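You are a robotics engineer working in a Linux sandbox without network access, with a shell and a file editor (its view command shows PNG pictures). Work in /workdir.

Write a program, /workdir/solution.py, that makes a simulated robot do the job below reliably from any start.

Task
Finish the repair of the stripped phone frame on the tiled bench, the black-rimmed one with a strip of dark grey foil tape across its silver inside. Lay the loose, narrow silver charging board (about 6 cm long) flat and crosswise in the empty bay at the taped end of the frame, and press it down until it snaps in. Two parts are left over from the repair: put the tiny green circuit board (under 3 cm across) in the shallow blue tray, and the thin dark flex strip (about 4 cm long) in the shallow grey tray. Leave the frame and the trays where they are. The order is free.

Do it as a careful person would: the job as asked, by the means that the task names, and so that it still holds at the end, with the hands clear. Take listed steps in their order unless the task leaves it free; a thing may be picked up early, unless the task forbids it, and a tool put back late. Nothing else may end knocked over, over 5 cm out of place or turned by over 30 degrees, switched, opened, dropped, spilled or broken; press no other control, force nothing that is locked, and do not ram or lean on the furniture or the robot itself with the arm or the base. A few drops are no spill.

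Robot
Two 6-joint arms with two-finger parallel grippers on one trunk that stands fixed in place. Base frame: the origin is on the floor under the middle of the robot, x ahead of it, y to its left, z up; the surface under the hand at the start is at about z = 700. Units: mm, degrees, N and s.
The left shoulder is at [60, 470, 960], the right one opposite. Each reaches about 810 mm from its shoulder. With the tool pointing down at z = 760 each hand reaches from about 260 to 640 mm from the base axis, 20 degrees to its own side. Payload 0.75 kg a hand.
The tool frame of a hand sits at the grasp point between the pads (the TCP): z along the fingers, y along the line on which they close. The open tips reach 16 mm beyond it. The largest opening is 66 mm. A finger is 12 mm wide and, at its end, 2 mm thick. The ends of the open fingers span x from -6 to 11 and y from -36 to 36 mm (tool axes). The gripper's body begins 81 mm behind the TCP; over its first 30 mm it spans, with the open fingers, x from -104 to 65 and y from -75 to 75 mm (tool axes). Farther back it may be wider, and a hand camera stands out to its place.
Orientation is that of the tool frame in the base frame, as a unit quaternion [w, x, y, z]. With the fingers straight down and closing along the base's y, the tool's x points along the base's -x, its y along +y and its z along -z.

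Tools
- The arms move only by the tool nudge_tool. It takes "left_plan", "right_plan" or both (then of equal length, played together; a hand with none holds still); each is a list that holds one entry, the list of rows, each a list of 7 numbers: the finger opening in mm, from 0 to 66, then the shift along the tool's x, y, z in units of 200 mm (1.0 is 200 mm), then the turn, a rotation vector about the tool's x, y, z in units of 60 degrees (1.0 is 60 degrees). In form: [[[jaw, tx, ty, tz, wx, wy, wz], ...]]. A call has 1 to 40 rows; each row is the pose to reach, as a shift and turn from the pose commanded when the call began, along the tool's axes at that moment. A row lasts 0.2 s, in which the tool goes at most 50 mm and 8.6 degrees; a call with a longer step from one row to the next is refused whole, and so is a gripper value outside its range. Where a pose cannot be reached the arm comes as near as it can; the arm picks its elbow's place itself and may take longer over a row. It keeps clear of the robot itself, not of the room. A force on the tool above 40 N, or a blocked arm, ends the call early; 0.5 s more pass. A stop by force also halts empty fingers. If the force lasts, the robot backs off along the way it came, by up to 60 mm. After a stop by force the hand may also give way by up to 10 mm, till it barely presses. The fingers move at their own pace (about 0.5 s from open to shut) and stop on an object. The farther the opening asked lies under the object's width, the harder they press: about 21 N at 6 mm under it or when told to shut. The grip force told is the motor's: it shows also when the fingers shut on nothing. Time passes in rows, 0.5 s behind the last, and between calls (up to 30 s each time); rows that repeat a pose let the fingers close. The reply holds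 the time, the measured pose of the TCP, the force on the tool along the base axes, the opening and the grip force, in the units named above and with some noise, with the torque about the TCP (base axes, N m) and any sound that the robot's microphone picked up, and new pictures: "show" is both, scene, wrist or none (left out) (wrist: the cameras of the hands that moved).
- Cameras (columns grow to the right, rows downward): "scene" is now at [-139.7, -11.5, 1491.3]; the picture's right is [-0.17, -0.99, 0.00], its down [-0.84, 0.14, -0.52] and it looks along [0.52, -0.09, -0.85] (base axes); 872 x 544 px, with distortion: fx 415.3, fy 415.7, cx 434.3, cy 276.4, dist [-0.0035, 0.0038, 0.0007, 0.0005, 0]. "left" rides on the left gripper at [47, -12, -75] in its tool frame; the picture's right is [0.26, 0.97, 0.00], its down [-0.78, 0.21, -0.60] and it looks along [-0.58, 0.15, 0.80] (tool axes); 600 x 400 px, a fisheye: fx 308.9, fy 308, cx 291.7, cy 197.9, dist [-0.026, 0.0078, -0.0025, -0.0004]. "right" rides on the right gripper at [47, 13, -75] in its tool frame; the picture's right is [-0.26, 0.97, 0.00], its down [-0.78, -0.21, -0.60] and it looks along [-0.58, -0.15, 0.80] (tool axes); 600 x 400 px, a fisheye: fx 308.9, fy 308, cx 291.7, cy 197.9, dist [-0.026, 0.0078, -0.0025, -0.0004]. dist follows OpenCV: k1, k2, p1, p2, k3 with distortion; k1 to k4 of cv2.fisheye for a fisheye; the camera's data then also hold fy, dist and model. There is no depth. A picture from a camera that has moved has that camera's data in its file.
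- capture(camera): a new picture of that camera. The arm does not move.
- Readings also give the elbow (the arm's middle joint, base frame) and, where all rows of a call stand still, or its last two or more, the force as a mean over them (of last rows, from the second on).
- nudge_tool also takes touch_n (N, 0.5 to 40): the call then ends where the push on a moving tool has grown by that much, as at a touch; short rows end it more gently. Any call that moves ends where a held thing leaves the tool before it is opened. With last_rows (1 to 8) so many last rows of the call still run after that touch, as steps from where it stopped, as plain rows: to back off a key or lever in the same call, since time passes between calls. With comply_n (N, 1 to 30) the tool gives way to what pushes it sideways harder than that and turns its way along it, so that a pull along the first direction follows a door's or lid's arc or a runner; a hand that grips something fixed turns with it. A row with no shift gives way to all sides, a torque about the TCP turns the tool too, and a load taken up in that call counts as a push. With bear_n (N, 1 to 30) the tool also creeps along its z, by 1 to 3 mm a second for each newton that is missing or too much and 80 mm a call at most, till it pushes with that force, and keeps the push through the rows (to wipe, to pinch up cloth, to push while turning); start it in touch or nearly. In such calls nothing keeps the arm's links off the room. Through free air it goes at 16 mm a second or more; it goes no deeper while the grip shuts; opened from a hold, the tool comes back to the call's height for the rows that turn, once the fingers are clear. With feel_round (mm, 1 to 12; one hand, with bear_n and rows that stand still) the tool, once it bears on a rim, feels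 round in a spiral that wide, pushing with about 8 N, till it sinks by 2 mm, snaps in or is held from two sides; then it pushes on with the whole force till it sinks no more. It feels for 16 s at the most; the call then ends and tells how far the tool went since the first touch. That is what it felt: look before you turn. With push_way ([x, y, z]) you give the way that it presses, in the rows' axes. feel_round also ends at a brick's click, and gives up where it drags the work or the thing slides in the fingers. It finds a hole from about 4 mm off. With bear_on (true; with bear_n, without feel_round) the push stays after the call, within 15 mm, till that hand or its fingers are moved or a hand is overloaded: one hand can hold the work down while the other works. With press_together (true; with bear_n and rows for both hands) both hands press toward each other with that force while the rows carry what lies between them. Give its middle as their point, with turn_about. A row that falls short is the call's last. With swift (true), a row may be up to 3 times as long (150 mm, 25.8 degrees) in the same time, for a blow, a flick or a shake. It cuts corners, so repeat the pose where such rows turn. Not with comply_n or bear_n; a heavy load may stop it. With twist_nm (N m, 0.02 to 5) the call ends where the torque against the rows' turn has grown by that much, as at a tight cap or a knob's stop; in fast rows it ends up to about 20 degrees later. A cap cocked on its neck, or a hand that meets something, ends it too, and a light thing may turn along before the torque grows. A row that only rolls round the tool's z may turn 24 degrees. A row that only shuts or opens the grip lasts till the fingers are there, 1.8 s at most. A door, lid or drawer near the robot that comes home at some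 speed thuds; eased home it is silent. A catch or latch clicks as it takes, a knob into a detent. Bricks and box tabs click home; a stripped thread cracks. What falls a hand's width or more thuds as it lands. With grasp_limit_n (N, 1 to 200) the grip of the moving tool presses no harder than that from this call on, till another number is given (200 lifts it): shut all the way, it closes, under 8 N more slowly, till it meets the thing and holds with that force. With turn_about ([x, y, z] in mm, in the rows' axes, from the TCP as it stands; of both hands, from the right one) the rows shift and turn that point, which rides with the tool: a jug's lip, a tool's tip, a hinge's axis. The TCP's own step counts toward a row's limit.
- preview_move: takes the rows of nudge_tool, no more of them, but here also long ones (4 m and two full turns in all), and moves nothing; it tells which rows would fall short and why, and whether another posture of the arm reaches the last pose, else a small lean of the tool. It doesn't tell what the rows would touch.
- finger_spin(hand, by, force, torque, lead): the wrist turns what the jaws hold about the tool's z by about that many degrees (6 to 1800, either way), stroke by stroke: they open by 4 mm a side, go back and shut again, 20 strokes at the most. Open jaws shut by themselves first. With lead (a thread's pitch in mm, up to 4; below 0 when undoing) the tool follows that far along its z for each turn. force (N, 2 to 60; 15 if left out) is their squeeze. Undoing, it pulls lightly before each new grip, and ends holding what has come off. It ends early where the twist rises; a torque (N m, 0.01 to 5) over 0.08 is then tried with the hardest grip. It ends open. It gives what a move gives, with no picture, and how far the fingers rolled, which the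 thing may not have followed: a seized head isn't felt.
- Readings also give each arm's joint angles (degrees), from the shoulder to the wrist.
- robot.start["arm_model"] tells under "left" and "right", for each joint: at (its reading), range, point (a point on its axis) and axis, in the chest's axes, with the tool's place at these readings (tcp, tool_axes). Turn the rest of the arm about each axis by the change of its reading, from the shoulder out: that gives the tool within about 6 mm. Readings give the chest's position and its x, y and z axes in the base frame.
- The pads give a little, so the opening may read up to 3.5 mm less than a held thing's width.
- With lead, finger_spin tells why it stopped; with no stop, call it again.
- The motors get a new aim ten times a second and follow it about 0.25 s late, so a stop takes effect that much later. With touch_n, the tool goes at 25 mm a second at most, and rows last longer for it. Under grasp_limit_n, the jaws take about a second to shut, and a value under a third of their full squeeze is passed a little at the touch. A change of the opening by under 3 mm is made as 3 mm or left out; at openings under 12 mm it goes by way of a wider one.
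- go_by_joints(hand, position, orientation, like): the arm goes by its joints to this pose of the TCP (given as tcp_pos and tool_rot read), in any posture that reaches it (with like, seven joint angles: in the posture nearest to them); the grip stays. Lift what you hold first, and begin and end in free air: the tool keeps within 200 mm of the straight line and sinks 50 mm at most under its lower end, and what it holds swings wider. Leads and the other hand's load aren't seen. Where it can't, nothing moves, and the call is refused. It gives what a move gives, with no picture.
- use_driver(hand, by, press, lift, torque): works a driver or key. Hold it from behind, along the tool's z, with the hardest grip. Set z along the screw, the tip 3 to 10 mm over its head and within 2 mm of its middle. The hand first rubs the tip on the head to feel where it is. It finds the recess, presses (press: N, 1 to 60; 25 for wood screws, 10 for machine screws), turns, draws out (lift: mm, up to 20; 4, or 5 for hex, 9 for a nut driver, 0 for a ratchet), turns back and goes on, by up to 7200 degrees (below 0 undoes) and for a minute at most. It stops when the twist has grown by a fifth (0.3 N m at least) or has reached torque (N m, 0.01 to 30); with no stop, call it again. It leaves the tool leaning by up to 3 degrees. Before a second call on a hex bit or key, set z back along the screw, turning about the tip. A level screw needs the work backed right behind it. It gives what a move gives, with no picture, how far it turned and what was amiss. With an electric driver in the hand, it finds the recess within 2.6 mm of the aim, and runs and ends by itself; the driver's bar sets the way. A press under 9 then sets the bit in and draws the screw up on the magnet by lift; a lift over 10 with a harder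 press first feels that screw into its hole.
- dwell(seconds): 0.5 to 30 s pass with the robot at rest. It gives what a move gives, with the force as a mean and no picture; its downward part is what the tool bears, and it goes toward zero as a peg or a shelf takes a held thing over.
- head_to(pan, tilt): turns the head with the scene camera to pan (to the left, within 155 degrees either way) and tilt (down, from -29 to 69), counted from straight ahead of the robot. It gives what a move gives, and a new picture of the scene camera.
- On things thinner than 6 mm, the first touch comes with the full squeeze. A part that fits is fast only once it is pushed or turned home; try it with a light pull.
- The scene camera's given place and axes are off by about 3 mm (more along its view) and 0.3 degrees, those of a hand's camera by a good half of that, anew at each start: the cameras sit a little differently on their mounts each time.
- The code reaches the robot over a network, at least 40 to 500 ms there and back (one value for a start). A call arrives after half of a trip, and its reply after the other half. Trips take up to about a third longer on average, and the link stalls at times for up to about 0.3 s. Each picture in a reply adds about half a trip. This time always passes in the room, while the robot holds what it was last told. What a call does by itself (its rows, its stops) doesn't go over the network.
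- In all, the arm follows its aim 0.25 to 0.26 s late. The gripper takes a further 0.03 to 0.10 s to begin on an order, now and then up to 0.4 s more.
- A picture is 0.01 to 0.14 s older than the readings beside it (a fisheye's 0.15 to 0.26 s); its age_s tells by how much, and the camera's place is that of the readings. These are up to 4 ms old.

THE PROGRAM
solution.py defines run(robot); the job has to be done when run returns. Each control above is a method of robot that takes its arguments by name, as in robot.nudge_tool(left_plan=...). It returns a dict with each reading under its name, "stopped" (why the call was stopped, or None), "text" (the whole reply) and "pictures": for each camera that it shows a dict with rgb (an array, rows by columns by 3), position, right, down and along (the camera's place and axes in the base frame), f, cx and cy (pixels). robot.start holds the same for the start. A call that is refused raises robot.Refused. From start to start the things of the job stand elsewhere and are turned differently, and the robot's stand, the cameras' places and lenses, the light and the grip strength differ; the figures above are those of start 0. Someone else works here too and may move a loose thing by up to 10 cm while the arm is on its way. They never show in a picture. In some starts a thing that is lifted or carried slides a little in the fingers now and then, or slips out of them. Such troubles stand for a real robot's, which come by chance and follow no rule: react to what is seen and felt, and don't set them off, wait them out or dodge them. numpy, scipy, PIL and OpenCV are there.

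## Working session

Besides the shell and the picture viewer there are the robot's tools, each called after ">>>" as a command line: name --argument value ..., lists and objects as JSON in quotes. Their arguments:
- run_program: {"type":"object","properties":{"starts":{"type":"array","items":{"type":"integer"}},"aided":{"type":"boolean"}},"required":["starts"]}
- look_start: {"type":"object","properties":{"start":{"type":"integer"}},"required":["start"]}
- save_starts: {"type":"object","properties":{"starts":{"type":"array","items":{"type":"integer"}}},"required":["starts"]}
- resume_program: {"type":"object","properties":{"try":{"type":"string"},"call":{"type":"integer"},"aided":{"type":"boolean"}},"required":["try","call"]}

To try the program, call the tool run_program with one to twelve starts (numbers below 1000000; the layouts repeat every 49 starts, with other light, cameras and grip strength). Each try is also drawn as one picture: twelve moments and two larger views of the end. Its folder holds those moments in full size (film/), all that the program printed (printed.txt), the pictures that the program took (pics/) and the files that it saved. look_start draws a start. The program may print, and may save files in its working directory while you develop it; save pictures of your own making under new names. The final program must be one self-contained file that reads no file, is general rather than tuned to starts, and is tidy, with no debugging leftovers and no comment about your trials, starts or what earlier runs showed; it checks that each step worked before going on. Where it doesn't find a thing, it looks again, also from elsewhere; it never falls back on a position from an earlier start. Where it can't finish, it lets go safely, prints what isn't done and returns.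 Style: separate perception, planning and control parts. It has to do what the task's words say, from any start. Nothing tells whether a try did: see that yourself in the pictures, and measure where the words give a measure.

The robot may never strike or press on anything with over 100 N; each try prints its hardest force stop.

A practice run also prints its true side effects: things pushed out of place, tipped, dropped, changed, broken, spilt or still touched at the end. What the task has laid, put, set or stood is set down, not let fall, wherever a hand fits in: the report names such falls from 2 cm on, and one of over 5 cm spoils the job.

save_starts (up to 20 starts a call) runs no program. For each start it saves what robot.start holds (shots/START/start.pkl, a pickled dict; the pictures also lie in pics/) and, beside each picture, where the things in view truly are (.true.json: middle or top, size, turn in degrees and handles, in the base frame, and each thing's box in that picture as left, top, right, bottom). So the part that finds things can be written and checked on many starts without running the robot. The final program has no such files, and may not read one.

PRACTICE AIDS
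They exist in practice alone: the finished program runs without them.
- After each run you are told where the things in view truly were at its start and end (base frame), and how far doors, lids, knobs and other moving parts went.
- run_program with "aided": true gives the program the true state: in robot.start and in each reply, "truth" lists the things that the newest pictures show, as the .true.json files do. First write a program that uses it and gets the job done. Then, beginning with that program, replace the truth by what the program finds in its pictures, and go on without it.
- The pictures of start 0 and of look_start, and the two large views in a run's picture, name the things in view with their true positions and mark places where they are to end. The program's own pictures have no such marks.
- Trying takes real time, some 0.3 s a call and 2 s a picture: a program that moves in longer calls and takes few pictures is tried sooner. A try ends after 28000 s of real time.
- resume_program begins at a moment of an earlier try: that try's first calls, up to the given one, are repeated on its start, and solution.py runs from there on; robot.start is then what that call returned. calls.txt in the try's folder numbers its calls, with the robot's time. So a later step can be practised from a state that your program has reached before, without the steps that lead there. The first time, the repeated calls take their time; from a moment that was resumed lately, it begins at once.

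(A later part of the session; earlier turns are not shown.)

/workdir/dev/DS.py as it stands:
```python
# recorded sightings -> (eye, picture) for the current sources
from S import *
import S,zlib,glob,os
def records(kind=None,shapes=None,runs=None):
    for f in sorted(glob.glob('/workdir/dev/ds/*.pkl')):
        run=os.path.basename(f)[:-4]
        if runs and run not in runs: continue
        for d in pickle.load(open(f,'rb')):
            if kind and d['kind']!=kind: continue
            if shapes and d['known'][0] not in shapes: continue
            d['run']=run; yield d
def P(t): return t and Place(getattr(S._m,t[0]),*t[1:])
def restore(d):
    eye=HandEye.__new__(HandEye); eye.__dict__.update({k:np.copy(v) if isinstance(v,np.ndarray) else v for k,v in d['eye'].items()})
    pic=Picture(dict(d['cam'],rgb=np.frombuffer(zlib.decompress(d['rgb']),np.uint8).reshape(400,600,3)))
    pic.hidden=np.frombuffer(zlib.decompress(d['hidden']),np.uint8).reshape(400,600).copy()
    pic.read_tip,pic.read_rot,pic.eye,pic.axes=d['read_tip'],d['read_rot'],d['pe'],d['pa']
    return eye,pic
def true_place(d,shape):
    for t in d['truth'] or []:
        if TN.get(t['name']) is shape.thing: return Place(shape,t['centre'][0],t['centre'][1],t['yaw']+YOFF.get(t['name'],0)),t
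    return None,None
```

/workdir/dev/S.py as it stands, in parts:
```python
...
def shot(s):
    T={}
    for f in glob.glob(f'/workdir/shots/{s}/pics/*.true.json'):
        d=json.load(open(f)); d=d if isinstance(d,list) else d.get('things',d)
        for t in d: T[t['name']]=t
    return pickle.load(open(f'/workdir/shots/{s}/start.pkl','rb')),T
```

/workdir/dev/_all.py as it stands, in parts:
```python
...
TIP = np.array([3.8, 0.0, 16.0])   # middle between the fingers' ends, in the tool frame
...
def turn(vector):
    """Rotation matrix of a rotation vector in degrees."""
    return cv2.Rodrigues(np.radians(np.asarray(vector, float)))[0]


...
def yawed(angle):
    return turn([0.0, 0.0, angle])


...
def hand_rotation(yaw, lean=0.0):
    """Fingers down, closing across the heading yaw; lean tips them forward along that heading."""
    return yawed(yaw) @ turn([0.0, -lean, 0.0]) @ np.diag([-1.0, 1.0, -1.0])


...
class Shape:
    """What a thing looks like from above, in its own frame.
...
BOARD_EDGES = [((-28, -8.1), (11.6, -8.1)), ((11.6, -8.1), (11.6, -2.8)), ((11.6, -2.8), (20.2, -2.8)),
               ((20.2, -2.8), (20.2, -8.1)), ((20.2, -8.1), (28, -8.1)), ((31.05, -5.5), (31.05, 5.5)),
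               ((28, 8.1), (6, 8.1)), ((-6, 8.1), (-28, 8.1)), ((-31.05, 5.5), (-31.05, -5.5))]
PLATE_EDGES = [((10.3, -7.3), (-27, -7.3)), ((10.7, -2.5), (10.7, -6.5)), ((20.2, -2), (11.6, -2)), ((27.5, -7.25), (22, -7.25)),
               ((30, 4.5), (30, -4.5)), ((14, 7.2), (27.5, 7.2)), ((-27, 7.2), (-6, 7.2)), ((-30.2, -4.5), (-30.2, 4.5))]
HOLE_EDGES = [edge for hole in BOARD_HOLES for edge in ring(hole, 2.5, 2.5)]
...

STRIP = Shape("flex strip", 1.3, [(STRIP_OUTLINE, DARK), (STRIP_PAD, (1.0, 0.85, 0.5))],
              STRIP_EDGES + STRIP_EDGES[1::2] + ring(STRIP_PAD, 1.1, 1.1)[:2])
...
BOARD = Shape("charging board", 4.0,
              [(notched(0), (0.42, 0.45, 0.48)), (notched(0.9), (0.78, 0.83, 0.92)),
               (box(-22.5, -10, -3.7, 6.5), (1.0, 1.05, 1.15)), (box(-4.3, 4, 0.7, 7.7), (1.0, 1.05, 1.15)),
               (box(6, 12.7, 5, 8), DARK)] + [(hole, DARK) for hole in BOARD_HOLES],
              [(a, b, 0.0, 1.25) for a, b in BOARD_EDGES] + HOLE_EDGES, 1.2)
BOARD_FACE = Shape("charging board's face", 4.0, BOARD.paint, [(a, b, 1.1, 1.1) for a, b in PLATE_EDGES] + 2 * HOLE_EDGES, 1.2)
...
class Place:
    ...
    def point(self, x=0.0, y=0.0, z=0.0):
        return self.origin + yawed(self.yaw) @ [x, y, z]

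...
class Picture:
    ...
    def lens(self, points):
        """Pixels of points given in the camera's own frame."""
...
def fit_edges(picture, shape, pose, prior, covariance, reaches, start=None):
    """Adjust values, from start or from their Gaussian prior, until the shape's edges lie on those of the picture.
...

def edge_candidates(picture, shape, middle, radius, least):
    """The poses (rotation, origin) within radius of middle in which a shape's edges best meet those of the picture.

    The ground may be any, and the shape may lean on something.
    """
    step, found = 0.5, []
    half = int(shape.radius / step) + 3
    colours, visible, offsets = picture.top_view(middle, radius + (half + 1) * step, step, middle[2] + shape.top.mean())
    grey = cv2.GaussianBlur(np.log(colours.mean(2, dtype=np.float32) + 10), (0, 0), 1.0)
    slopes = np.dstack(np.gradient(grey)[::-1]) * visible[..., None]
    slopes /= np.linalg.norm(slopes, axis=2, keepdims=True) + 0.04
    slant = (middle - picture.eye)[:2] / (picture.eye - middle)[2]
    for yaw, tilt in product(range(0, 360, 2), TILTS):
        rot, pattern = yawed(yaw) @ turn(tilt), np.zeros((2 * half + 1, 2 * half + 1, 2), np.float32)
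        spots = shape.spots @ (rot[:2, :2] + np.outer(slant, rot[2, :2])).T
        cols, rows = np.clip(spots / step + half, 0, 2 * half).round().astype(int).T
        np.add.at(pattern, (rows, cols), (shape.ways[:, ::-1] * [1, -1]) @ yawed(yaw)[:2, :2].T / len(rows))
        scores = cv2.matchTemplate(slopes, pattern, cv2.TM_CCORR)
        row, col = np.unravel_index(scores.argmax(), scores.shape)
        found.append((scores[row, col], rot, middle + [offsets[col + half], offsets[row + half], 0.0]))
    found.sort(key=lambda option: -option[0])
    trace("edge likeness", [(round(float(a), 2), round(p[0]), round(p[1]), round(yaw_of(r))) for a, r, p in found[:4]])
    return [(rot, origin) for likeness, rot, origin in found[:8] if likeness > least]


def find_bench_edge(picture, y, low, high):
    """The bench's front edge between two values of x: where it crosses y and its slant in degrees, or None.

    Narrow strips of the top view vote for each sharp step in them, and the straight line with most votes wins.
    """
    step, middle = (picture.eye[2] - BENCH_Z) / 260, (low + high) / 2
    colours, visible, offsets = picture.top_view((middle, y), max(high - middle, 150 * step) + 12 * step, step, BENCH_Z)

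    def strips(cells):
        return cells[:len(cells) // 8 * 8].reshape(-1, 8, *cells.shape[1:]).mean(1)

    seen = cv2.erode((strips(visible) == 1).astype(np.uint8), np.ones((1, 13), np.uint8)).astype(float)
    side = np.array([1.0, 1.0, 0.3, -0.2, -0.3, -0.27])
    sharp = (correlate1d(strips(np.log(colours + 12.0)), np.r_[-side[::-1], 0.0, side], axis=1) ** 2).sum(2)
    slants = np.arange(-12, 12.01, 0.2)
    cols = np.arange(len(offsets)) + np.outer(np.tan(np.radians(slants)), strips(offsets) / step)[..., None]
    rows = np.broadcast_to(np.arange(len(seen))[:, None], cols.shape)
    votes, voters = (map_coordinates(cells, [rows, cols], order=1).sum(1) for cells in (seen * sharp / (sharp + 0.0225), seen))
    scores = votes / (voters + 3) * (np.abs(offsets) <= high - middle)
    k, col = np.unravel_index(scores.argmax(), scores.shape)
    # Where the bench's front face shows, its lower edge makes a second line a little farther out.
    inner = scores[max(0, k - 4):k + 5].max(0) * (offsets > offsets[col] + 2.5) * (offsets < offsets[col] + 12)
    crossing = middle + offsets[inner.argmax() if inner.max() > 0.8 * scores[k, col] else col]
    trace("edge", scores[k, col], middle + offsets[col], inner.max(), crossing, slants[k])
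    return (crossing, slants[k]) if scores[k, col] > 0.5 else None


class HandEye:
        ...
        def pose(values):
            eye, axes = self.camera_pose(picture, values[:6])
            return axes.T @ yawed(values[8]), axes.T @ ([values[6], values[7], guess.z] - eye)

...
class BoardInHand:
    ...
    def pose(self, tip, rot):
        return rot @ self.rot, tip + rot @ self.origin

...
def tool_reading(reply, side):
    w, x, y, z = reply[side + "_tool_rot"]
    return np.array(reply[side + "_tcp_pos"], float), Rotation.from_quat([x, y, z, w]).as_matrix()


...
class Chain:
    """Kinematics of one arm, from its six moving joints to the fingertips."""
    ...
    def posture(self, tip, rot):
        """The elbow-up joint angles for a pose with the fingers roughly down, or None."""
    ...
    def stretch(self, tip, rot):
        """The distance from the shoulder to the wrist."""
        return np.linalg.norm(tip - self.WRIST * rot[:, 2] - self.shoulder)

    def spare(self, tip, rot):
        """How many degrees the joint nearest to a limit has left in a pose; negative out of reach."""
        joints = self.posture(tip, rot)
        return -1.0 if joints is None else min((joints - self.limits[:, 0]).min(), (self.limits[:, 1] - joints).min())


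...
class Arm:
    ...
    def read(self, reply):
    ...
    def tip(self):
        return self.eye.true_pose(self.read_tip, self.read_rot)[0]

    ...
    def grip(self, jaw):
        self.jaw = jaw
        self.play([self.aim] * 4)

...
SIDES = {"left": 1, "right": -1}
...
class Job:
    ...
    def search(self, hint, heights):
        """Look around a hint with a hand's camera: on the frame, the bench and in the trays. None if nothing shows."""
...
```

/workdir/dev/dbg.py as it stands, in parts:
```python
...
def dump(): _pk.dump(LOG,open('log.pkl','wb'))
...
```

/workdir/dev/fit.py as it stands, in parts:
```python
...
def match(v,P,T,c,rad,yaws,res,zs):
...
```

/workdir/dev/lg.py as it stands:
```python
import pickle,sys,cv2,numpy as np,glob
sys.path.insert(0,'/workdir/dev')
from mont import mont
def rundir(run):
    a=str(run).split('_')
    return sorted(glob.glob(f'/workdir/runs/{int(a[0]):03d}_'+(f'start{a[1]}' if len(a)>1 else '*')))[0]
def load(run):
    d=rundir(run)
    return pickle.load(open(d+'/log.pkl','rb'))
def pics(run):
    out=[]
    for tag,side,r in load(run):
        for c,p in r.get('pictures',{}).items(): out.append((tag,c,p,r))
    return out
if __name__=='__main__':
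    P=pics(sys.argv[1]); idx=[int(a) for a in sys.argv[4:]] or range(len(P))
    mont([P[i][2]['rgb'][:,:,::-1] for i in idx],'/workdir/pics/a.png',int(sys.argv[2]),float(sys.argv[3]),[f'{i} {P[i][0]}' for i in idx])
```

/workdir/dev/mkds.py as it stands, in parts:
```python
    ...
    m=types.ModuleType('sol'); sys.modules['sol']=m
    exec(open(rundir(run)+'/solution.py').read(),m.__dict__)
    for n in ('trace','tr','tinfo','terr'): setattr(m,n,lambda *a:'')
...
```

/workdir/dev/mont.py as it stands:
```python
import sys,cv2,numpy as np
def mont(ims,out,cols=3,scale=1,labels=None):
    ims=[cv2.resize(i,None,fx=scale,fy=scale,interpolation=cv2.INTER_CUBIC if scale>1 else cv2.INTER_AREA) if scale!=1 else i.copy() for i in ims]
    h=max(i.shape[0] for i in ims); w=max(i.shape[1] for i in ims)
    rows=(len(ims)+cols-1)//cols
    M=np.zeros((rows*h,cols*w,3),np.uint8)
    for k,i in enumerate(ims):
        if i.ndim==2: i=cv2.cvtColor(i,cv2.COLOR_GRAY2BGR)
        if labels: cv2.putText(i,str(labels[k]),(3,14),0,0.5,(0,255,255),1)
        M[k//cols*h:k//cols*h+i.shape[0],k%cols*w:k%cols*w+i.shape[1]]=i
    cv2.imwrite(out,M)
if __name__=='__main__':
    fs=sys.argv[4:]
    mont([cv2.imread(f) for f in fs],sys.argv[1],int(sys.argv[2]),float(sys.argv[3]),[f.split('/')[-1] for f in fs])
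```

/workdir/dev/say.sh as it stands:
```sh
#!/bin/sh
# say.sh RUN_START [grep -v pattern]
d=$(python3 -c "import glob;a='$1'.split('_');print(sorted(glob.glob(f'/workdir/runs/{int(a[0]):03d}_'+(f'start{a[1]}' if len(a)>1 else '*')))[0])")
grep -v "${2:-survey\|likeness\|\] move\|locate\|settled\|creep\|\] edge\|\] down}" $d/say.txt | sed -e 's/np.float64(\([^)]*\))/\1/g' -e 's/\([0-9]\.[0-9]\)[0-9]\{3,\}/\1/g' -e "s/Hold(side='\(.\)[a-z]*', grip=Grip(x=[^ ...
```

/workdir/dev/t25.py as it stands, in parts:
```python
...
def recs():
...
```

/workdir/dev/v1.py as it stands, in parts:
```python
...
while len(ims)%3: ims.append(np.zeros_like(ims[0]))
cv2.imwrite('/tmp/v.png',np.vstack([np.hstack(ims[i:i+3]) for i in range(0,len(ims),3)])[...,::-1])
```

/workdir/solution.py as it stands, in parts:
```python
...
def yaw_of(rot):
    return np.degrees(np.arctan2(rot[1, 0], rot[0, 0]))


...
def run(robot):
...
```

```bash
cd /workdir/dev; cat > t27.py <<'E'
# fit from the true pose and gather rectified views of the board
from t25 import *
def true_pose_fit(d):
    eye,pic=restore(d); T=P(d['known']); t=true_place(d,BOARD)[1]
    best=None
    for roll,pitch,dx,dy in product((0,-12,12,-24,24),(0,-7,7,-14,14),(0,),(-3,0,3)):
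        if abs(np.hypot(roll,pitch)-t['tilt'])>8: continue
        rot=yawed(T.yaw)@turn([roll,pitch,0]); origin=T.point(dx,dy)
        def cam(v): return pic.axes.T@rot@turn(v[3:]),pic.axes.T@(origin+rot@v[:3]-pic.eye)
        spread=np.diag(np.square([2,2,1.7,5,5,3.]))
        f=fit_edges(pic,BOTH,cam,np.zeros(6),spread,(4,3,2,1.5,1.5))
        if best is None or f.matched>best[0].matched: best=f,*cam(f.values)
    f,R,o=best
    xs,ys=np.meshgrid(np.arange(-36,36.01,0.2),np.arange(12,-12.01,-0.2))
    at=pic.lens(np.dstack([xs,ys,np.full_like(xs,1.2)])@R.T+o).astype(np.float32)
    return dict(run=d['run'],call=d['call'],kind=d['kind'],h=pic.eye[2]-700,matched=f.matched,seen=f.seen,R=R,o=o,im=cv2.remap(pic.rgb,at,None,cv2.INTER_CUBIC),hid=cv2.remap(pic.hidden,at,None,cv2.INTER_NEAREST))
BOTH=Shape('b',4.0,BOARD.paint,[(a,b,1.1,1.1) for a,b in PLATE_EDGES]+[(a,b,0.0,1.25) for a,b in BOARD_EDGES]+2*HOLE_EDGES,1.2)
if __name__=='__main__':
    with mp.Pool(2) as p: R=p.map(true_pose_fit,[d for d in recs() if d['kind']!='absent'],1)
    pickle.dump(R,open('/tmp/t27.pkl','wb'))
    print(np.percentile([r['matched'] for r in R],[0,5,10,25,50,75]))
E
time python3 t27.py; cat > t28.py <<'E'
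from S import *
R=pickle.load(open('/tmp/t27.pkl','rb'))
G=[r for r in R if r['matched']>0.55 and r['h']<150]; print(len(G))
m=[];gx=[];gy=[];w=[]
for r in G:
    g=np.log(r['im'].mean(2)+10); ok=r['hid']==0
    s=np.dstack(np.gradient(cv2.GaussianBlur(g,(0,0),1.0))[::-1]); s/=np.linalg.norm(s,axis=2,keepdims=True)+0.02
    m.append((g-g[20:100,30:330].mean())*ok); gx.append(s*ok[...,None]); w.append(ok)
w=np.sum(w,0); m=np.sum(m,0)/w; s=np.sum(gx,0)/w[...,None]
a=np.clip(128+m*200,0,255).astype(np.uint8); a=cv2.cvtColor(a,8)
hsv=np.dstack([(np.degrees(np.arctan2(s[...,1],s[...,0]))%360)/2,np.full(m.shape,255),np.clip(np.linalg.norm(s,axis=2)*400,0,255)]).astype(np.uint8)
im=cv2.resize(np.vstack([a,cv2.cvtColor(hsv,cv2.COLOR_HSV2BGR)]),None,fx=4,fy=4,interpolation=cv2.INTER_CUBIC)
for x in range(-35,36,5):
    for k in (0,1):
        for y in range(-10,11,5): cv2.circle(im,(int((x+36)*20+2),int((12-y)*20+2+k*484)),2,(0,0,255) if k==0 else (255,255,255),-1)
    cv2.putText(im,str(x),(int((x+36)*20-8),14),0,0.5,(0,0,255),1)
rng=np.random.default_rng(0); ex=[R[i]['im'][...,::-1] for i in rng.choice(len(R),12,replace=False)]
im=np.vstack([im]+[np.hstack(ex[i:i+4]) for i in (0,4,8)])
cv2.imwrite('/tmp/v.png',im); pickle.dump((m,s),open('/tmp/t28.pkl','wb'))
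E
python3 t28.py
```

```text
[0.3  0.43 0.46 0.53 0.61 0.69]
169
real	0m38.855s
user	1m14.307s
sys	0m1.952s
```

View /tmp/v.png

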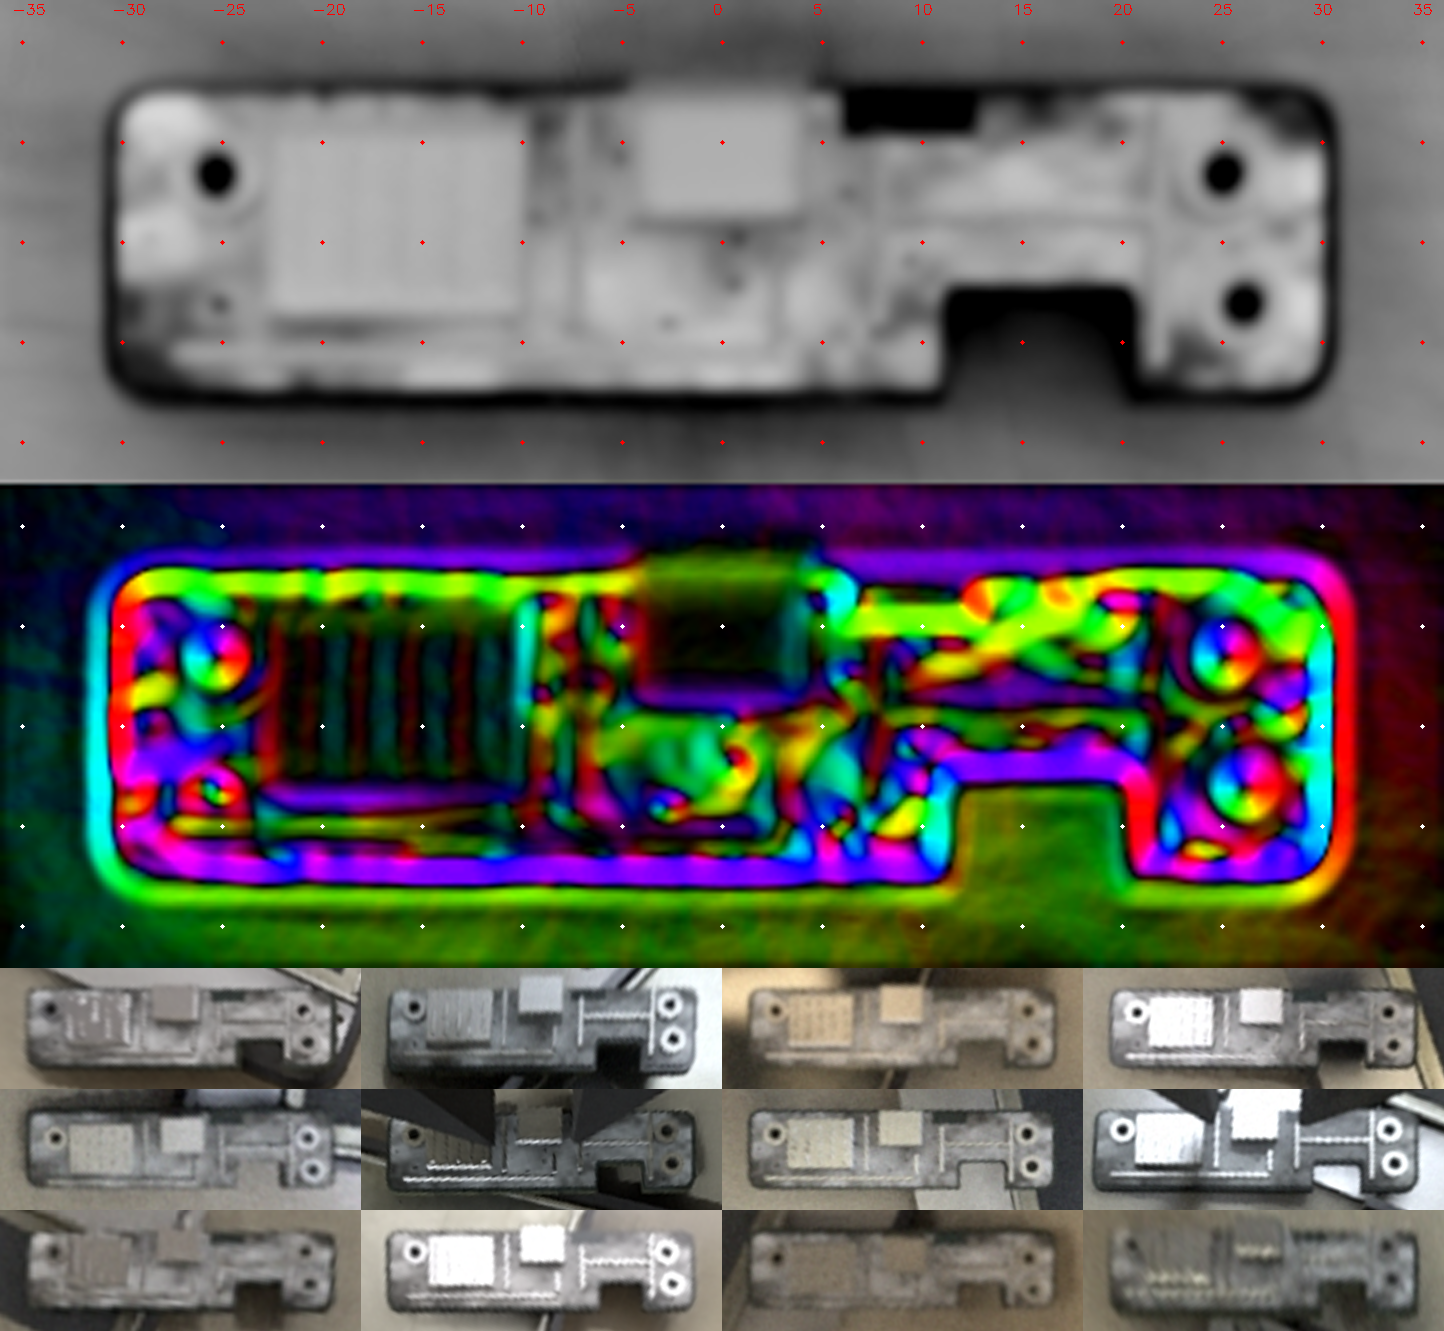

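```bash
cd /workdir/dev; cat > t29.py <<'E'
# cache candidates for several edge sets
from t25 import *
import inspect
src=open('_all.py').read(); a=src.index('def edge_candidates'); b=src.index('def find_bench_edge')
code=src[a:b].replace('return [(rot, origin) for likeness, rot, origin in found[:8] if likeness > least]','return found[:60]').replace('def edge_candidates','def ec')
exec(code,S._m.__dict__); ec=S._m.ec
CONN=[((6.2,7),(6.2,5.5)),((6.6,5.3),(12.3,5.3))]
face=[(a,b,1.1,1.1) for a,b in PLATE_EDGES]; out=[(a,b,0.6,1.25) for a,b in BOARD_EDGES]; conn=[(a,b,1.1,1.1) for a,b in CONN]
SH={'face':BOARD_FACE,'all':Shape('b',4.0,BOARD.paint,face+out+conn+4*HOLE_EDGES,1.2)}
def setup(d):
    eye,pic=restore(d); T=P(d['known'])
    rng=np.random.default_rng(d['call']); rad=40 if d['kind']=='view' else 12
    mid=T.origin+np.r_[rng.uniform(-1,1,2)*rad*0.4,0]
    if d['kind']=='absent': mid=T.origin+d['off']; rad=35
    return pic,T,np.r_[mid[:2],702.5],rad
def cands(d):
    pic,T,mid,rad=setup(d)
    return {k:ec(pic,sh,mid,rad,0) for k,sh in SH.items()}
if __name__=='__main__':
    with mp.Pool(2) as p: R=p.map(cands,list(recs()),1)
    pickle.dump(R,open('/tmp/t29.pkl','wb'))
E
nohup python3 t29.py > /tmp/t29.out 2>&1 &
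cd ..; dev/say.sh 43_24 | awk -F'[][]' '$2>=100 && $2<=135'; echo; dev/say.sh 43_27 | awk -F'[][]' '$2>=78 && $2<=100'
```

```text
[103] lower [-2.03 -0.7 -6.25 -0.09 0.75 0.02]
[104] lower [-2.1 0.78 -5.28 0.04 0.41 0.37]
[105] lower [-0.18 1.07 -3.6 0.11 -0.07 0.23]
[106] lower [-1.59 -0.98 -4.66 -0.54 0.49 0.11]
[107] lower [-1.05 0.72 -2.87 -0.11 0.24 0.2 ]
[108] lower [-0.07 1.03 -0.51 0.02 -0.06 0.06]
[109] lower [-0.19 1.02 -0.43 -0.02 0.04 0.07]
[110] grip 7.8 10.7 T(470.0,-114.0,713.0,y126,t29)
[110] track (array([-0.17, 0.14, 0.68, -0.56, -2.4 , 0.42]), 0.6, 0.5)
[110] saw phone frame(526.0,-83.9,35.6) err(6.0,-8.9,-2)
[110] over bay [1.1 0.6 6.1] 0.34 T -0.9 0.1 z[705.0, 720.0] yaw-2.0 tilt29 []
[111] lower [-0.89 -0.62 -5.25 -1.1 0.1 -0.44]
[112] lower [-1.36 -0.16 -5.16 -1.11 0.18 -0.06]
[113] lower [-0.73 0.45 -3.64 -1.07 0.07 -0.07]
[114] lower [-0.61 0.65 -2.42 -1.04 -0.03 -0.07]
[115] lower [-0.61 0.75 -2.12 -1.04 -0.03 -0.07]
[116] lower [-1.05 0.42 -0.86 -1.09 0.22 -0.2 ]
[117] lower [-1.08 0.43 -0.28 -1.15 0.31 -0.08]
[118] press 10.0 [ 3.23 4.25 10.19] 706.08 T -0.7 -1.4 z[701.0, 714.0] yaw-1.0 tilt30 []
[119] press 17.0 [ 5.02 5.52 20.03] 705.78 T -0.7 -1.4 z[701.0, 713.0] yaw-1.0 tilt30 []
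[120] press 20.18 [ 1.84 2.44 23.07] 705.69 T -0.7 -1.4 z[701.0, 713.0] yaw-1.0 tilt30 []
[121] pressed [-0.5 1.29 -0.62 -1.01 0.62 -0.49] [1.5 4.8 0.3] T -0.7 -1.4 z[701.0, 713.0] yaw-1.0 tilt30 []
[124] saw phone frame(527.4,-84.4,36.1) err(6.4,-8.4,-2)
[124] track (array([-0.47, 0.09, 1.84, -3.58, 2.52, 0.12]), 1.0, 0.7)
[124] saw charging board(477.4,-121.7,124.0) err(4.4,-6.7,-2)
[124] inspect [-0.63 -0.12 2.84] -2.06
[124] TROUBLE Trouble("a pose is out of the arm's reach")
[127] track (array([-0.43, 0.18, 2.25, -6.41, 3.95, 0.82]), 1.0, 0.8)
[129] track (array([ 0.07, 0.79, 1.94, -7.94, 2.21, -0.41]), 1.0, 0.7)
[129] found charging board(472.5,-117.4,125.4) ['err(101.5,-126.4,-55)', 'err(-0.5,-2.4,-1)']
[129] inspect [-0.46 -0.1 2.94] -2.04
[131] saw phone frame(522.4,-79.2,37.4) err(1.4,-3.2,-1)

[85] on end l g90.0 w0.0, flip=0.0, lean=-20) -24.5 26.0 -0.04 2.14 [ 7.2 -7.72 3.03] T 0.5 0.0 z[701.0, 709.0] yaw1.0 tilt3 [('near', -0.0)]
[86] press 10.0 [ 5.93 -5.65 9.6 ] 706.3 T 0.5 0.0 z[701.0, 708.0] yaw1.0 tilt3 [('near', -0.0)]
[87] press 17.0 [ 0.98 -1.16 19.58] 706.2 T 0.5 0.0 z[701.0, 708.0] yaw1.0 tilt2 [('near', -0.0)]
[88] SOUND ['heard: snap']
[88] press 22.14 [ 9.6 -11.14 24.44] 705.23 T -0.5 0.0 z[701.0, 707.0] yaw1.0 tilt2 [('near', -0.0)]
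[89] pressed end 1.55 [-1.99 1.4 ] [-6.4 7.6 3.2] T -0.5 0.0 z[701.0, 706.0] yaw1.0 tilt1 [('near', -0.0)]
[91] saw phone frame(439.7,-85.5,273.6) err(4.7,1.5,4)
[91] track (array([0.53, 0.59, 0.47, 2.96, 4.86, 1.28]), 0.8, 0.5)
[91] saw charging board(440.7,-30.9,3.4) err(5.7,-5.9,2)
[91] inspect [ 4.48 -8.06 1.47] -0.15
[91] TROUBLE Trouble('the charging board does not lie in the bay')
[95] track (array([ 0.01, 0.43, -0.92, -4.83, 0.07, -0.48]), 1.0, 0.8)
[97] track (array([ 0.25, 0.46, -1.55, -3.83, -0.31, -0.58]), 1.0, 0.7)
[97] found charging board(436.7,-28.0,5.4) ['err(1.7,-3.0,4)', 'err(1.7,-3.0,4)']
[97] inspect [ 0.38 0.17 -0.5 ] 0.78
[97] inspect [ 0.38 0.17 -0.5 ] 0.78
```

```bash
cd /workdir; dev/say.sh 43_25 | awk -F'[][]' '$2>=125 && $2<=470' | grep -v "touch z\|lower" | sed -e 's/flex strip//g' -e 's/, flip=/ f/' -e 's/, lean=/ l/' | cut -c1-110 | head -120
```

```text
[130] on end l g90.0 w0.0 f0.0 l-5) -49.0 0.0 0.79 3.48 [-1.17 0.82 6.28] T -0.5 -0.1 z[701.0, 708.0] yaw0.0 t
[131] SOUND ['heard: snap']
[131] press 10.0 [-0.94 -0.32 9.19] 704.26 T 0.5 -1.1 z[701.0, 706.0] yaw0.0 tilt2 [('far ', -0.0)]
[132] pressed end 2.27 [-1.43 0.54] [-4.5 4.9 2.2] T 0.5 -1.1 z[701.0, 706.0] yaw0.0 tilt2 [('far ', -0.0)]
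[134] saw phone frame(483.7,50.4,270.8) err(0.7,-5.6,2)
[134] track (array([-0.07, 0.04, -0.75, 1.7 , 0.14, 0.84]), 0.8, 0.8)
[134] saw charging board(482.9,113.0,0.8) err(-0.1,-5.0,2)
[134] inspect [0.25 0.02 0.25] 0.03
[134] inspect [0.25 0.02 0.25] 0.03
[134] inspect [0.25 0.02 0.25] 0.03
[141] TROUBLE Lost('the  is not where it was')
[146] found (320.6,-60.1,34.2) ['err(32.6,66.9,1)', 'err(-1.4,4.9,-1)']
[148] saw (321.0,-60.1,34.2) err(-1.0,4.9,-1)
[148] SHOVE r g-0.5 w5.8 f0.0 l0.0) (320.4,-58.0,0.0)
[150] saw (320.3,-60.6,34.2) err(-1.7,4.4,-1)
[164] shoved (320.4,-58.0,0.0) err(0.4,4.0,-19)
[165] saw (318.6,-56.8,18.3) err(-1.4,5.2,-1)
[165] SHOVE r g-0.5 w5.8 f0.0 l0.0) (318.4,-55.6,0.0)
[167] saw (318.8,-57.5,18.4) err(-1.2,4.5,-1)
[174] shoved (318.4,-55.6,0.0) err(-1.6,6.4,-19)
[175] saw (318.8,-56.6,18.2) err(-1.2,5.4,-1)
[175] SHOVE r g-0.5 w5.8 f0.0 l0.0) (318.6,-55.4,-0.0)
[177] saw (318.8,-57.3,18.5) err(-1.2,4.7,-1)
[191] shoved (318.6,-55.4,-0.0) err(-1.4,4.6,-16)
[192] saw (318.4,-54.9,15.3) err(-1.6,5.1,-1)
[192] SHOVE r g-0.5 w5.8 f0.0 l0.0) (318.2,-53.9,-0.0)
[194] saw (318.3,-55.8,15.7) err(-1.7,4.2,-0)
[203] shoved (318.2,-53.9,-0.0) err(-1.8,6.1,-16)
[204] saw (318.6,-54.9,15.1) err(-1.4,5.1,-1)
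[204] SHOVE r g-0.5 w5.8 f0.0 l0.0) (318.5,-53.9,-0.0)
[206] saw (318.2,-55.5,15.5) err(-1.8,4.5,-0)
[220] shoved (318.5,-53.9,-0.0) err(-1.5,6.1,-16)
[221] saw (318.7,-55.1,15.0) err(-1.3,4.9,-1)
[221] SHOVE r g-0.5 w5.8 f0.0 l0.0) (318.6,-54.1,0.0)
[223] saw (318.2,-55.5,15.5) err(-1.8,4.5,-0)
[233] shoved (318.6,-54.1,0.0) err(-0.4,4.9,-14)
[234] saw (318.1,-53.7,13.1) err(-0.9,5.3,-1)
[234] SHOVE r g-0.5 w5.8 f0.0 l0.0) (318.0,-52.8,-0.0)
[236] saw (317.8,-54.2,13.4) err(-1.2,4.8,-1)
[244] shoved (318.0,-52.8,-0.0) err(-1.0,6.2,-14)
[245] saw (318.0,-53.2,12.9) err(-1.0,5.8,-1)
[245] SHOVE r g-0.5 w5.8 f0.0 l0.0) (317.9,-52.4,0.0)
[247] saw (317.8,-54.0,13.5) err(-1.2,5.0,-1)
[261] shoved (317.9,-52.4,0.0) err(-1.1,5.6,-14)
[262] saw (318.1,-52.9,11.5) err(-0.9,5.1,-3)
[262] SHOVE r g-0.5 w5.8 f0.0 l0.0) (318.0,-52.2,0.0)
[264] saw (317.7,-53.3,12.3) err(-1.3,4.7,-2)
[278] shoved (318.0,-52.2,0.0) err(-1.0,5.8,-13)
[279] saw (317.9,-52.5,11.0) err(-1.1,5.5,-2)
[279] SHOVE r g-0.5 w5.8 f0.0 l0.0) (317.8,-51.8,-0.0)
[281] saw (317.6,-52.7,11.8) err(-1.4,5.3,-1)
[295] shoved (317.8,-51.8,-0.0) err(-1.2,6.2,-13)
[296] saw (317.8,-52.2,10.4) err(-1.2,5.8,-3)
[296] SHOVE r g-0.5 w5.8 f0.0 l0.0) (317.7,-51.6,0.0)
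[298] saw (317.3,-52.8,10.9) err(-1.7,5.2,-2)
[312] shoved (317.7,-51.6,0.0) err(-1.3,5.4,-13)
[313] saw (317.2,-51.5,10.1) err(-1.8,5.5,-3)
[313] SHOVE r g-0.5 w5.8 f0.0 l0.0) (317.1,-50.8,-0.0)
[315] saw (317.0,-51.9,10.4) err(-2.0,5.1,-3)
[329] shoved (317.1,-50.8,-0.0) err(-0.9,1.2,-10)
[330] saw (316.4,-46.4,7.2) err(-1.6,5.6,-3)
[330] SHOVE r g-7.2 w0.0 f0 l-12) (277.4,-56.4,7.2)
[332] saw (316.9,-47.1,7.2) err(-1.1,4.9,-3)
[347] shoved (277.4,-54.7,7.2) err(-1.6,7.3,-3)
[349] saw (278.0,-56.6,7.8) err(-1.0,5.4,-2)
[349] EDGE 241.84 lean -12.0 inside 36.16 T(279.0,-62.0,701.0,y10,t0)
[349] SHOVE r g-7.8 w0.0 f0.0 l-12.0) (258.8,-56.6,7.8)
[363] shoved (258.6,-56.3,7.8) err(-2.4,6.7,-2)
[363] TROUBLE Trouble("the  does not come to lie right at the bench's edge")
[368] found (264.6,-51.0,9.8) ['err(-23.4,76.0,-23)', 'err(3.6,12.0,-0)']
[371] saw (261.3,-56.2,8.7) err(0.3,6.8,-1)
[373] saw (260.2,-57.3,8.6) err(-0.8,5.7,-1)
[373] EDGE 238.77 lean -12.0 inside 21.48 T(261.0,-63.0,701.0,y10,t0)
[373] SHOVE r g-8.6 w0.0 f0.0 l-12.0) (247.8,-57.3,8.6)
[388] shoved (246.3,-56.1,8.6) err(-14.7,6.9,-1)
[390] saw (260.0,-57.8,8.3) err(-1.0,5.2,-2)
[390] EDGE 238.77 lean -12.0 inside 21.19 T(261.0,-63.0,701.0,y10,t0)
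[390] SHOVE r g-8.3 w0.0 f0.0 l-12.0) (247.8,-57.8,8.3)
[404] shoved (247.6,-57.0,8.3) err(-3.4,6.0,-2)
[406] saw (250.2,-57.8,8.2) err(-0.8,5.2,-2)
[406] EDGE 240.08 lean -12.0 inside 10.14 T(251.0,-63.0,701.0,y10,t0)
[424] BITE [-1.64 -4.52 -2.61 0.19 -0.13 -0.12] [ -6. -11.4 2. ] T(251.0,-63.0,701.0,y8,t0)
[442] BITE [-2.34 -4.55 -2.8 0.07 -0.13 -0.11] [-2.5 -5.7 0.7] T(251.0,-61.0,701.0,y2,t0)
[453] BITE [-0.25 -0.23 0.45 0.53 -0.49 -0.15] [-3.7 -6.1 -1.2] T(251.0,-61.0,701.0,y2,t0)
[454] grip 5.4 17.2 T(253.0,-65.0,701.0,y1,t2)
[456] grip 5.4 17.6 T(281.0,-61.0,711.0,y1,t2)
[459] grip 5.4 17.8 T(486.0,-225.0,716.0,y-8,t2)
[460] set down [ 1.87 2.28 -1.1 ] [8.02 3.24 9.9 ] T(490.0,-222.0,705.0,y-8,t2)
[464] saw (490.3,-219.2,350.7) err(1.3,3.8,-1)
```

```bash
cd /workdir; dev/say.sh 43_29 "survey\|likeness\|locate\|creep\|\] edge" | awk -F'[][]' '$2>=8 && $2<=26' | cut -c1-200; grep STOPPED runs/043_start29/say.txt
```

```text
[8] move right [324. 32. 742.15] miss [ 0.38 -0.42 2.23]
[9] saw charging board(322.4,25.3,-0.1) err(2.4,-4.7,-0)
[10] move right [322.43 29.3 718.15] miss [0.73 0.3 0.92]
[11] saw charging board(322.1,25.5,-0.1) err(2.1,-4.5,-0)
[12] move right [322.09 29.47 708.15] miss [ 0.63 -0.18 1.31]
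[13] saw charging board(321.5,25.5,-0.1) err(1.5,-4.5,-0)
[15] settled 2 [ 0.18 0.49 -0.2 -0.02 -0.19 -0.18]
[16] saw charging board(321.6,25.5,-0.1) err(1.6,-4.5,-0)
[17] down [1.34 2.2 1.14] [ 0.37 -0.37 0.1 ] [4.02 7.52 0.51]
[18] pinch 701.79
[20] pinch 701.69
[21] STOPPED stopped in row 1 (right hand): the force on the tool passed its limit at 40 N (the readings are from after the stop); the commanded pose is now the measured 
[22] TROUBLE Trouble('the right arm was stopped: stopped in row 1 (right hand): the force on the tool passed its limit at 40 N (the readings are from after the stop); the
[23] move right [322.34 30.24 714. ] miss [ 0.18 -0.27 0.31]
[23] grip 8.2 3.7 T(321.0,29.0,714.0,y1,t1)
[24] set down [ 1.04 0.25 -0.46] [5.21 8.89 3.83] T(321.0,29.0,702.0,y0,t0)
[25] move right [322.69 29.71 703.69] miss [-0.52 -1.02 -1.3 ]
[21] STOPPED stopped in row 1 (right hand): the force on the tool passed its limit at 40 N (the readings are from after the stop); the commanded pose is now the measured one
```

```bash
cd /workdir/dev; cat > t30.py <<'E'
# outcome of turning shoves
import glob,re,pickle,numpy as np,sys
for d in sorted(glob.glob('/workdir/runs/04[23]_*')+glob.glob('/workdir/runs/04[01]_*')):
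    T=open(d+'/say.txt').read().split('\n'); L=None; out=[]
    for i,l in enumerate(T):
        m=re.match(r'\[(\d+)\] SHOVE Hold\(side=.(\w).*width=([\d.]+).*\) (\w+ \w+)\(([-\d.]+),([-\d.]+),([-\d.]+)\)',l)
        if m and float(m[3])>0:
            before=[re.search(r',([-\d.]+)\) err',x) for x in T[:i] if '] saw' in x][-1]
            rest=T[i:]; k=next((j for j,x in enumerate(rest) if '] shoved' in x),None)
            if k is None: continue
            n=int(re.match(r'\[(\d+)',rest[k])[1]); after=next((re.search(r',([-\d.]+)\) err',x) for x in rest[k:] if '] saw' in x),None)
            down=[x for x in rest[:k] if '] down' in x]
            if not after or not before or not down: continue
            L=L or pickle.load(open(d+'/log.pkl','rb')); side='left' if m[2]=='l' else 'right'
            w=lambda a:(a+90)%180-90
            plan=w(float(m[7])-float(before[1])); short=w(float(m[7])-float(after[1]))*np.sign(plan)
            out.append(f"{m[4][0]}{m[2]} {plan:.0f}:{short:.0f} g{L[n-4][2][side+'_finger_gap']}")
    print(d[-11:],' | '.join(out))
E
python3 t30.py; grep "\] down" ../runs/043_start25/say.txt | sed -n 4,9p
```

```text
040_start12 
040_start17 
/040_start2 
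/041_start0 fr -68:1 g10.9 | gl -44:1 g28.9
/041_start1 fr -33:-1 g10.2 | gl -88:1 g26.9 | gl -89:1 g26.9
041_start12 fr -71:-0 g11.8 | gl -55:-2 g25.3
041_start14 fr 11:0 g10.3 | gl 35:56 g28.8 | gl 56:-37 g30.6 | gl -37:-1 g29.2
041_start17 fr -37:-4 g10.2 | gl -26:-84 g25.8 | gl 84:6 g25.8 | gl 6:1 g25.8
041_start19 fr -12:-1 g10.8 | gl 84:-36 g28.5 | gl -36:-2 g29.0
/041_start2 fr 58:0 g11.0 | gl 90:1 g25.2
/041_start3 fr 76:0 g10.1 | gl -22:-5 g28.6 | gl 5:-1 g26.2
/041_start4 fr -53:-2 g10.4 | gl 85:15 g25.8 | gl 15:-3 g25.2
/041_start6 fr 31:1 g12.8 | gl -44:1 g25.0
042_start10 fr 38:1 g11.9 | gl -77:28 g30.2 | gl -28:-4 g29.2
042_start11 fr -34:0 g11.1 | gl 8:90 g28.9 | gl 90:-18 g29.4 | gl -18:-6 g28.7 | gl 6:-1 g25.4
042_start13 fr 20:1 g10.4 | gl -32:1 g25.2
042_start14 fr 7:0 g11.5 | gl -90:9 g28.8 | gl -73:-0 g29.2 | gl 9:1 g25.8
042_start15 fr 60:-0 g11.7 | gl -42:-48 g26.6 | gl 48:-3 g25.4
042_start19 fr -12:1 g11.7 | gl 78:-20 g29.0 | gl -20:-6 g28.9 | gl 6:-2 g25.7
/042_start5 fr 60:1 g12.2 | gl -90:2 g25.1
/042_start7 fr 54:2 g11.5 | gl 51:-2 g29.5
/042_start8 fr 89:-0 g10.3 | gl -23:-3 g25.7
/042_start9 gl 83:-3 g29.6 | gl 78:-3 g29.6
043_start20 fr -44:2 g11.2 | gl 64:1 g25.9
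043_start21 gl -88:-9 g25.9 | gl 9:0 g25.9
043_start22 fr -54:-5 g10.0 | fr 5:4 g10.0
043_start23 fr 21:1 g10.9 | gl -87:-8 g25.4 | gl 8:-4 g25.0
043_start24 fr 60:2 g11.3 | gl 82:-1 g25.0
043_start25 fr -34:18 g10.6 | fr -18:18 g10.9 | fr -18:15 g10.4 | fr -15:15 g10.9 | fr -15:15 g10.6 | fr -15:13 g9.9 | fr -13:13 g9.4 | fr -13:12 g10.1 | fr -12:11 g10.2 | fr -11:10 g10.9 | fr -10:10 g10.2 | fr -10:7 g10.7 | gl 27:-56 g28.6 | gl -56:-6 g28.6 | gl 6:-0 g25.9
043_start26 fr -66:1 g10.9 | gl -2:-14 g25.7 | gl 14:-0 g25.7
043_start27 fr -82:1 g12.2 | gl 30:5 g29.2 | gl 5:-2 g26.5
043_start28 fr 42:-0 g10.2 | gl -41:-5 g28.6 | gl 5:0 g26.2
043_start29 fr -6:1 g10.6 | gl -51:2 g25.2
[170] down [-1.65 -0.95 -0.78] [-0.8   0.8   0.14] [-5.53 -9.14  7.38]
[187] down [-1.48  0.55 -1.35] [-0.27  0.37  0.02] [-3.55 -5.68  4.12]
[199] down [-0.86 -0.11 -1.  ] [-0.26  0.35 -0.21] [-5.45 -8.89  3.98]
[216] down [-1.17 -0.58 -1.03] [-0.4   0.56 -0.04] [-4.42 -6.18  5.34]
[229] down [-0.97  0.11 -1.45] [-0.36  0.29 -0.13] [ 7.12 10.35  4.18]
[240] down [-2.89 -1.51 -0.96] [-1.    0.8  -0.07] [3.41 4.78 9.4 ]
```

```bash
cd /workdir/dev; cat > t31.py <<'E'
from S import *
L=load('43_24'); ch=Chain('left',L[0][2])
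for i in (122,123):
  for side in SIDES:
    ch=Chain(side,L[0][2]); tcp,rot=tool_reading(L[i][2],side); tip=tcp+rot@TIP
    print(i,side,tip,ch.stretch(tip,rot),[ (round(ch.stretch(np.r_[tip[:2],z],rot)),ch.posture(np.r_[tip[:2],z],rot) is not None) for z in (800,870,900)])
ch=Chain('left',L[0][2]); rot=hand_rotation(0,20)
print([(round(ch.stretch(np.array([x,200,720.]),rot)),round(ch.spare(np.array([x,200,720.]),rot))) for x in range(640,690,4)]); print(ch.limits)
E
python3 t31.py; cat /tmp/t29.out
```

```text
122 left [ 379.74  260.04 1041.34] 467.5806203195129 [(376, True), (389, True), (399, True)]
122 right [ 475.93 -122.36  722.89] 447.3277547701842 [(443, True), (451, True), (457, True)]
123 left [ 379.74  260.04 1041.34] 467.5806203195129 [(376, True), (389, True), (399, True)]
123 right [ 475.4  -122.77  722.66] 447.140855166372 [(443, True), (451, True), (457, True)]
[(581, 5), (584, 4), (588, 3), (591, 1), (595, 0), (598, -2), (602, -4), (605, -7), (609, -1), (613, -1), (616, -1), (620, -1), (623, -1)]
[[-175.  175.]
 [-104.   70.]
 [   2.  178.]
 [-175.  175.]
 [-105.  126.]
 [-175.  175.]]
```

```bash
cd /workdir/dev; cat > replay.py <<'E'
# replay a logged run against its own (or the current) solution: replay(run, until, path)
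import sys,types,pickle,os,numpy as np
from lg import rundir,load
class Stop(BaseException): pass
class Fake:
    Refused=type('Refused',(Exception,),{})
    def __init__(s,L,until): s.L=L; s.start=L[0][2]; s.i=0; s.until=until
    def __getattr__(s,n):
        def g(**kw):
            s.i+=1
            if s.i>=min(s.until,len(s.L)): raise Stop
            assert s.L[s.i][0]==n,(s.i,n,s.L[s.i][0])
            return s.L[s.i][2]
        return g
def module(run,path=None):
    m=types.ModuleType('sol'); sys.modules['sol']=m; p=path or rundir(run)+'/solution.py'
    exec(compile(open(p).read(),p,'exec'),m.__dict__); m.dump=lambda:None; m.trace=lambda *a:None; return m
def replay(m,run,until):
    try: m.run(Fake(load(run),until))
    except Stop: pass
E
cat > t32.py <<'E'
from replay import *
import traceback
m=module('43_24'); st=m.Chain.straight
def straight(self,joints,tip,rot,pace=16.):
    try: return st(self,joints,tip,rot,pace)
    except m.Trouble:
        print([f.name for f in traceback.extract_stack()][-7:],joints,tip,m.yaw_of(rot),rot[:,2],self.stretch(tip,rot),self.shoulder); pickle.dump((tip,rot,joints),open('/tmp/p.pkl','wb'))
        for dz in (0,-20,-40,-54,20): print(dz,self.posture(tip+[0,0,dz],rot))
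        raise
m.Chain.straight=straight
replay(m,'43_24',126)
E
time python3 t32.py
```

```text
['carry_out', 'fit_board', 'press_end', 'hover', 'travel', 'plan_travel', 'straight'] [  40.01   41.95   99.61   -1.27    8.81 -174.37] [ 493.48 -139.56  721.56] 36.0978437459189 [ 0.46  0.34 -0.82] 436.7421967404841 [  60.01 -469.91  960.  ]
0 None
-20 [ 37.69  45.41 101.78  22.16  -2.41 159.11]
-40 [ 37.69  48.6  100.61  12.08  -4.34 169.2 ]
-54 [ 37.69  50.86  99.64   9.31  -5.62 171.99]
20 [  37.69   39.27  103.39  -21.44    2.47 -157.32]
real	0m52.830s
user	0m33.996s
sys	0m0.593s
```

```bash
cd /workdir/dev; cat t11.py; ls ../shots | tr '\n' ' '; ls -la /tmp/t29.pkl
```

```text
from S import *
import time
for s in range(20):
    st,T=shot(s)
    W=World(); t=time.time()
    for n,sh in TN.items():
        if n in T: W.note(Place(sh,*T[n]['centre'][:2],T[n]['yaw']+YOFF.get(n,0)))
    W.edge=T['empty red can']['centre'][0]-376 if 'empty red can' in T else 240
    ch={k:Chain(k,st) for k in SIDES}
    goals=[(0.0,bay_place(W.places[FRAME]))]; out=''
    for k in range(3):
        c,h,g=plan_transfer(W,ch,W.places[BOARD],goals,(FRAME,)); relay=False; c0=c
        if c>2*RELAY_COST:
            d=plan_transfer(W,ch,W.places[BOARD],relay_goals(W,ch,BOARD,goals,(FRAME,)),(FRAME,))
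            if relay:=d[0]+RELAY_COST<c: c,h,g=d
        out+=f' | {c0:.1f} {c:.1f} {h and (h.side,h.grip.yaw,h.flip,h.lean)}'
        if not relay: break
        W.note(g); out+=f'->({g.x:.0f},{g.y:.0f},{g.yaw:.0f})'
    print(s,W.edge,out,'%.1fs'%(time.time()-t))
0 1 10 11 12 13 14 15 16 17 18 19 2 3 4 5 6 7 8 9 ls: cannot access '/tmp/t29.pkl': No such file or directory
```

```bash
cd /workdir/dev; cat > mklay.py <<'E'
# layouts (start dict without pictures + first truth of each thing) from shots and logs
from S import *
import os
LAY=pickle.load(open('lay.pkl','rb')) if os.path.exists('lay.pkl') else {}
for s in range(49):
    if s in LAY: continue
    if s<20: st,T=shot(s)
    else:
        ds=sorted(glob.glob(f'/workdir/runs/*_start{s}'))
        if not ds: continue
        L=pickle.load(open(ds[0]+'/log.pkl','rb')); st=L[0][2]; T={}
        for n,kw,r in L:
            for t in r.get('truth',[]): T.setdefault(t['name'],t)
        if not T: continue
    LAY[s]=({k:v for k,v in st.items() if k!='pictures'},T)
pickle.dump(LAY,open('lay.pkl','wb')); print(sorted(LAY))
E
python3 mklay.py; python3 - <<'E'
s=open('t11.py').read()
s=s.replace("for s in range(20):\n    st,T=shot(s)","for s,(st,T) in pickle.load(open('lay.pkl','rb')).items():")
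s=s.replace("{h and (h.side,h.grip.yaw,h.flip,h.lean)}'","{h and (h.side[0],int(h.grip.yaw),int(h.flip),h.lean)} j5 {h and [round(ch[h.side].posture(*h.pose(p))[4]) for p in (W.places[BOARD],g)]}'")
s=s.replace("print(s,W.edge,out,'%.1fs'%(time.time()-t))","print(s,out.replace(', ',','))").replace("{c0:.1f} ","")
open('t11.py','w').write(s)
E
python3 t11.py | tee /tmp/plans0.txt
```

```text
[0, 1, 2, 3, 4, 5, 6, 7, 8, 9, 10, 11, 12, 13, 14, 15, 16, 17, 18, 19, 20, 21, 22, 23, 24, 25, 26, 27, 28, 29]
0  | 13.2 ('l',90,0,-15) j5 [46,55]
1  | 3.9 ('l',90,0,-10) j5 [37,50]
2  | 6.2 ('r',90,0,15) j5 [48,68]
3  | 2.2 ('l',90,0,0) j5 [38,54]
4  | 3.2 ('l',90,0,-10) j5 [39,52]
5  | 8.5 ('l',90,0,-25) j5 [28,37]
6  | 10.1 ('l',90,0,-25) j5 [26,33]->(310,-120,30) | 2.2 ('r',90,0,0) j5 [40,52]
7  | 2.7 ('l',90,0,-5) j5 [43,52]
8  | 17.8 ('l',0,180,-25) j5 [27,35]
9  | 5.3 ('r',90,0,15) j5 [48,54]
10  | 23.5 ('l',90,0,30) j5 [81,51]
11  | 10.2 ('l',90,0,15) j5 [67,39]->(310,-40,210) | 5.6 ('r',90,0,-15) j5 [41,41]
12  | 12.4 ('r',90,0,20) j5 [49,67]
13  | 5.1 ('l',90,0,-10) j5 [37,46]->(300,-40,0) | 4.1 ('r',90,0,-5) j5 [58,43]
14  | 7.3 ('r',90,0,20) j5 [43,36]
15  | 6.1 ('r',90,0,15) j5 [48,68]
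16  | 5.9 ('l',90,0,5) j5 [55,51]->(310,0,180) | 3.9 ('r',90,0,-10) j5 [41,52]
17  | 6.4 ('r',90,0,15) j5 [48,56]
18  | 6.1 ('r',90,0,20) j5 [41,40]
19  | 3.4 ('r',90,0,10) j5 [49,49]
20  | 8.0 ('l',90,0,-25) j5 [26,37]
21  | 1.7 ('l',90,0,0) j5 [43,49]
22  | 16.7 ('l',0,180,-20) j5 [30,42]
23  | 4.5 ('l',90,0,-15) j5 [32,44]
24  | 11.9 ('l',90,0,0) j5 [55,51]->(310,40,180) | 8.9 ('r',90,0,-30) j5 [22,7]
25  | 2.3 ('l',90,0,-5) j5 [33,55]
26  | 11.9 ('r',90,0,30) j5 [38,34]
27  | 8.8 ('l',90,0,-25) j5 [35,43]
28  | 5.1 ('l',90,0,-15) j5 [32,47]
29  | 3.8 ('r',90,0,10) j5 [49,45]
```

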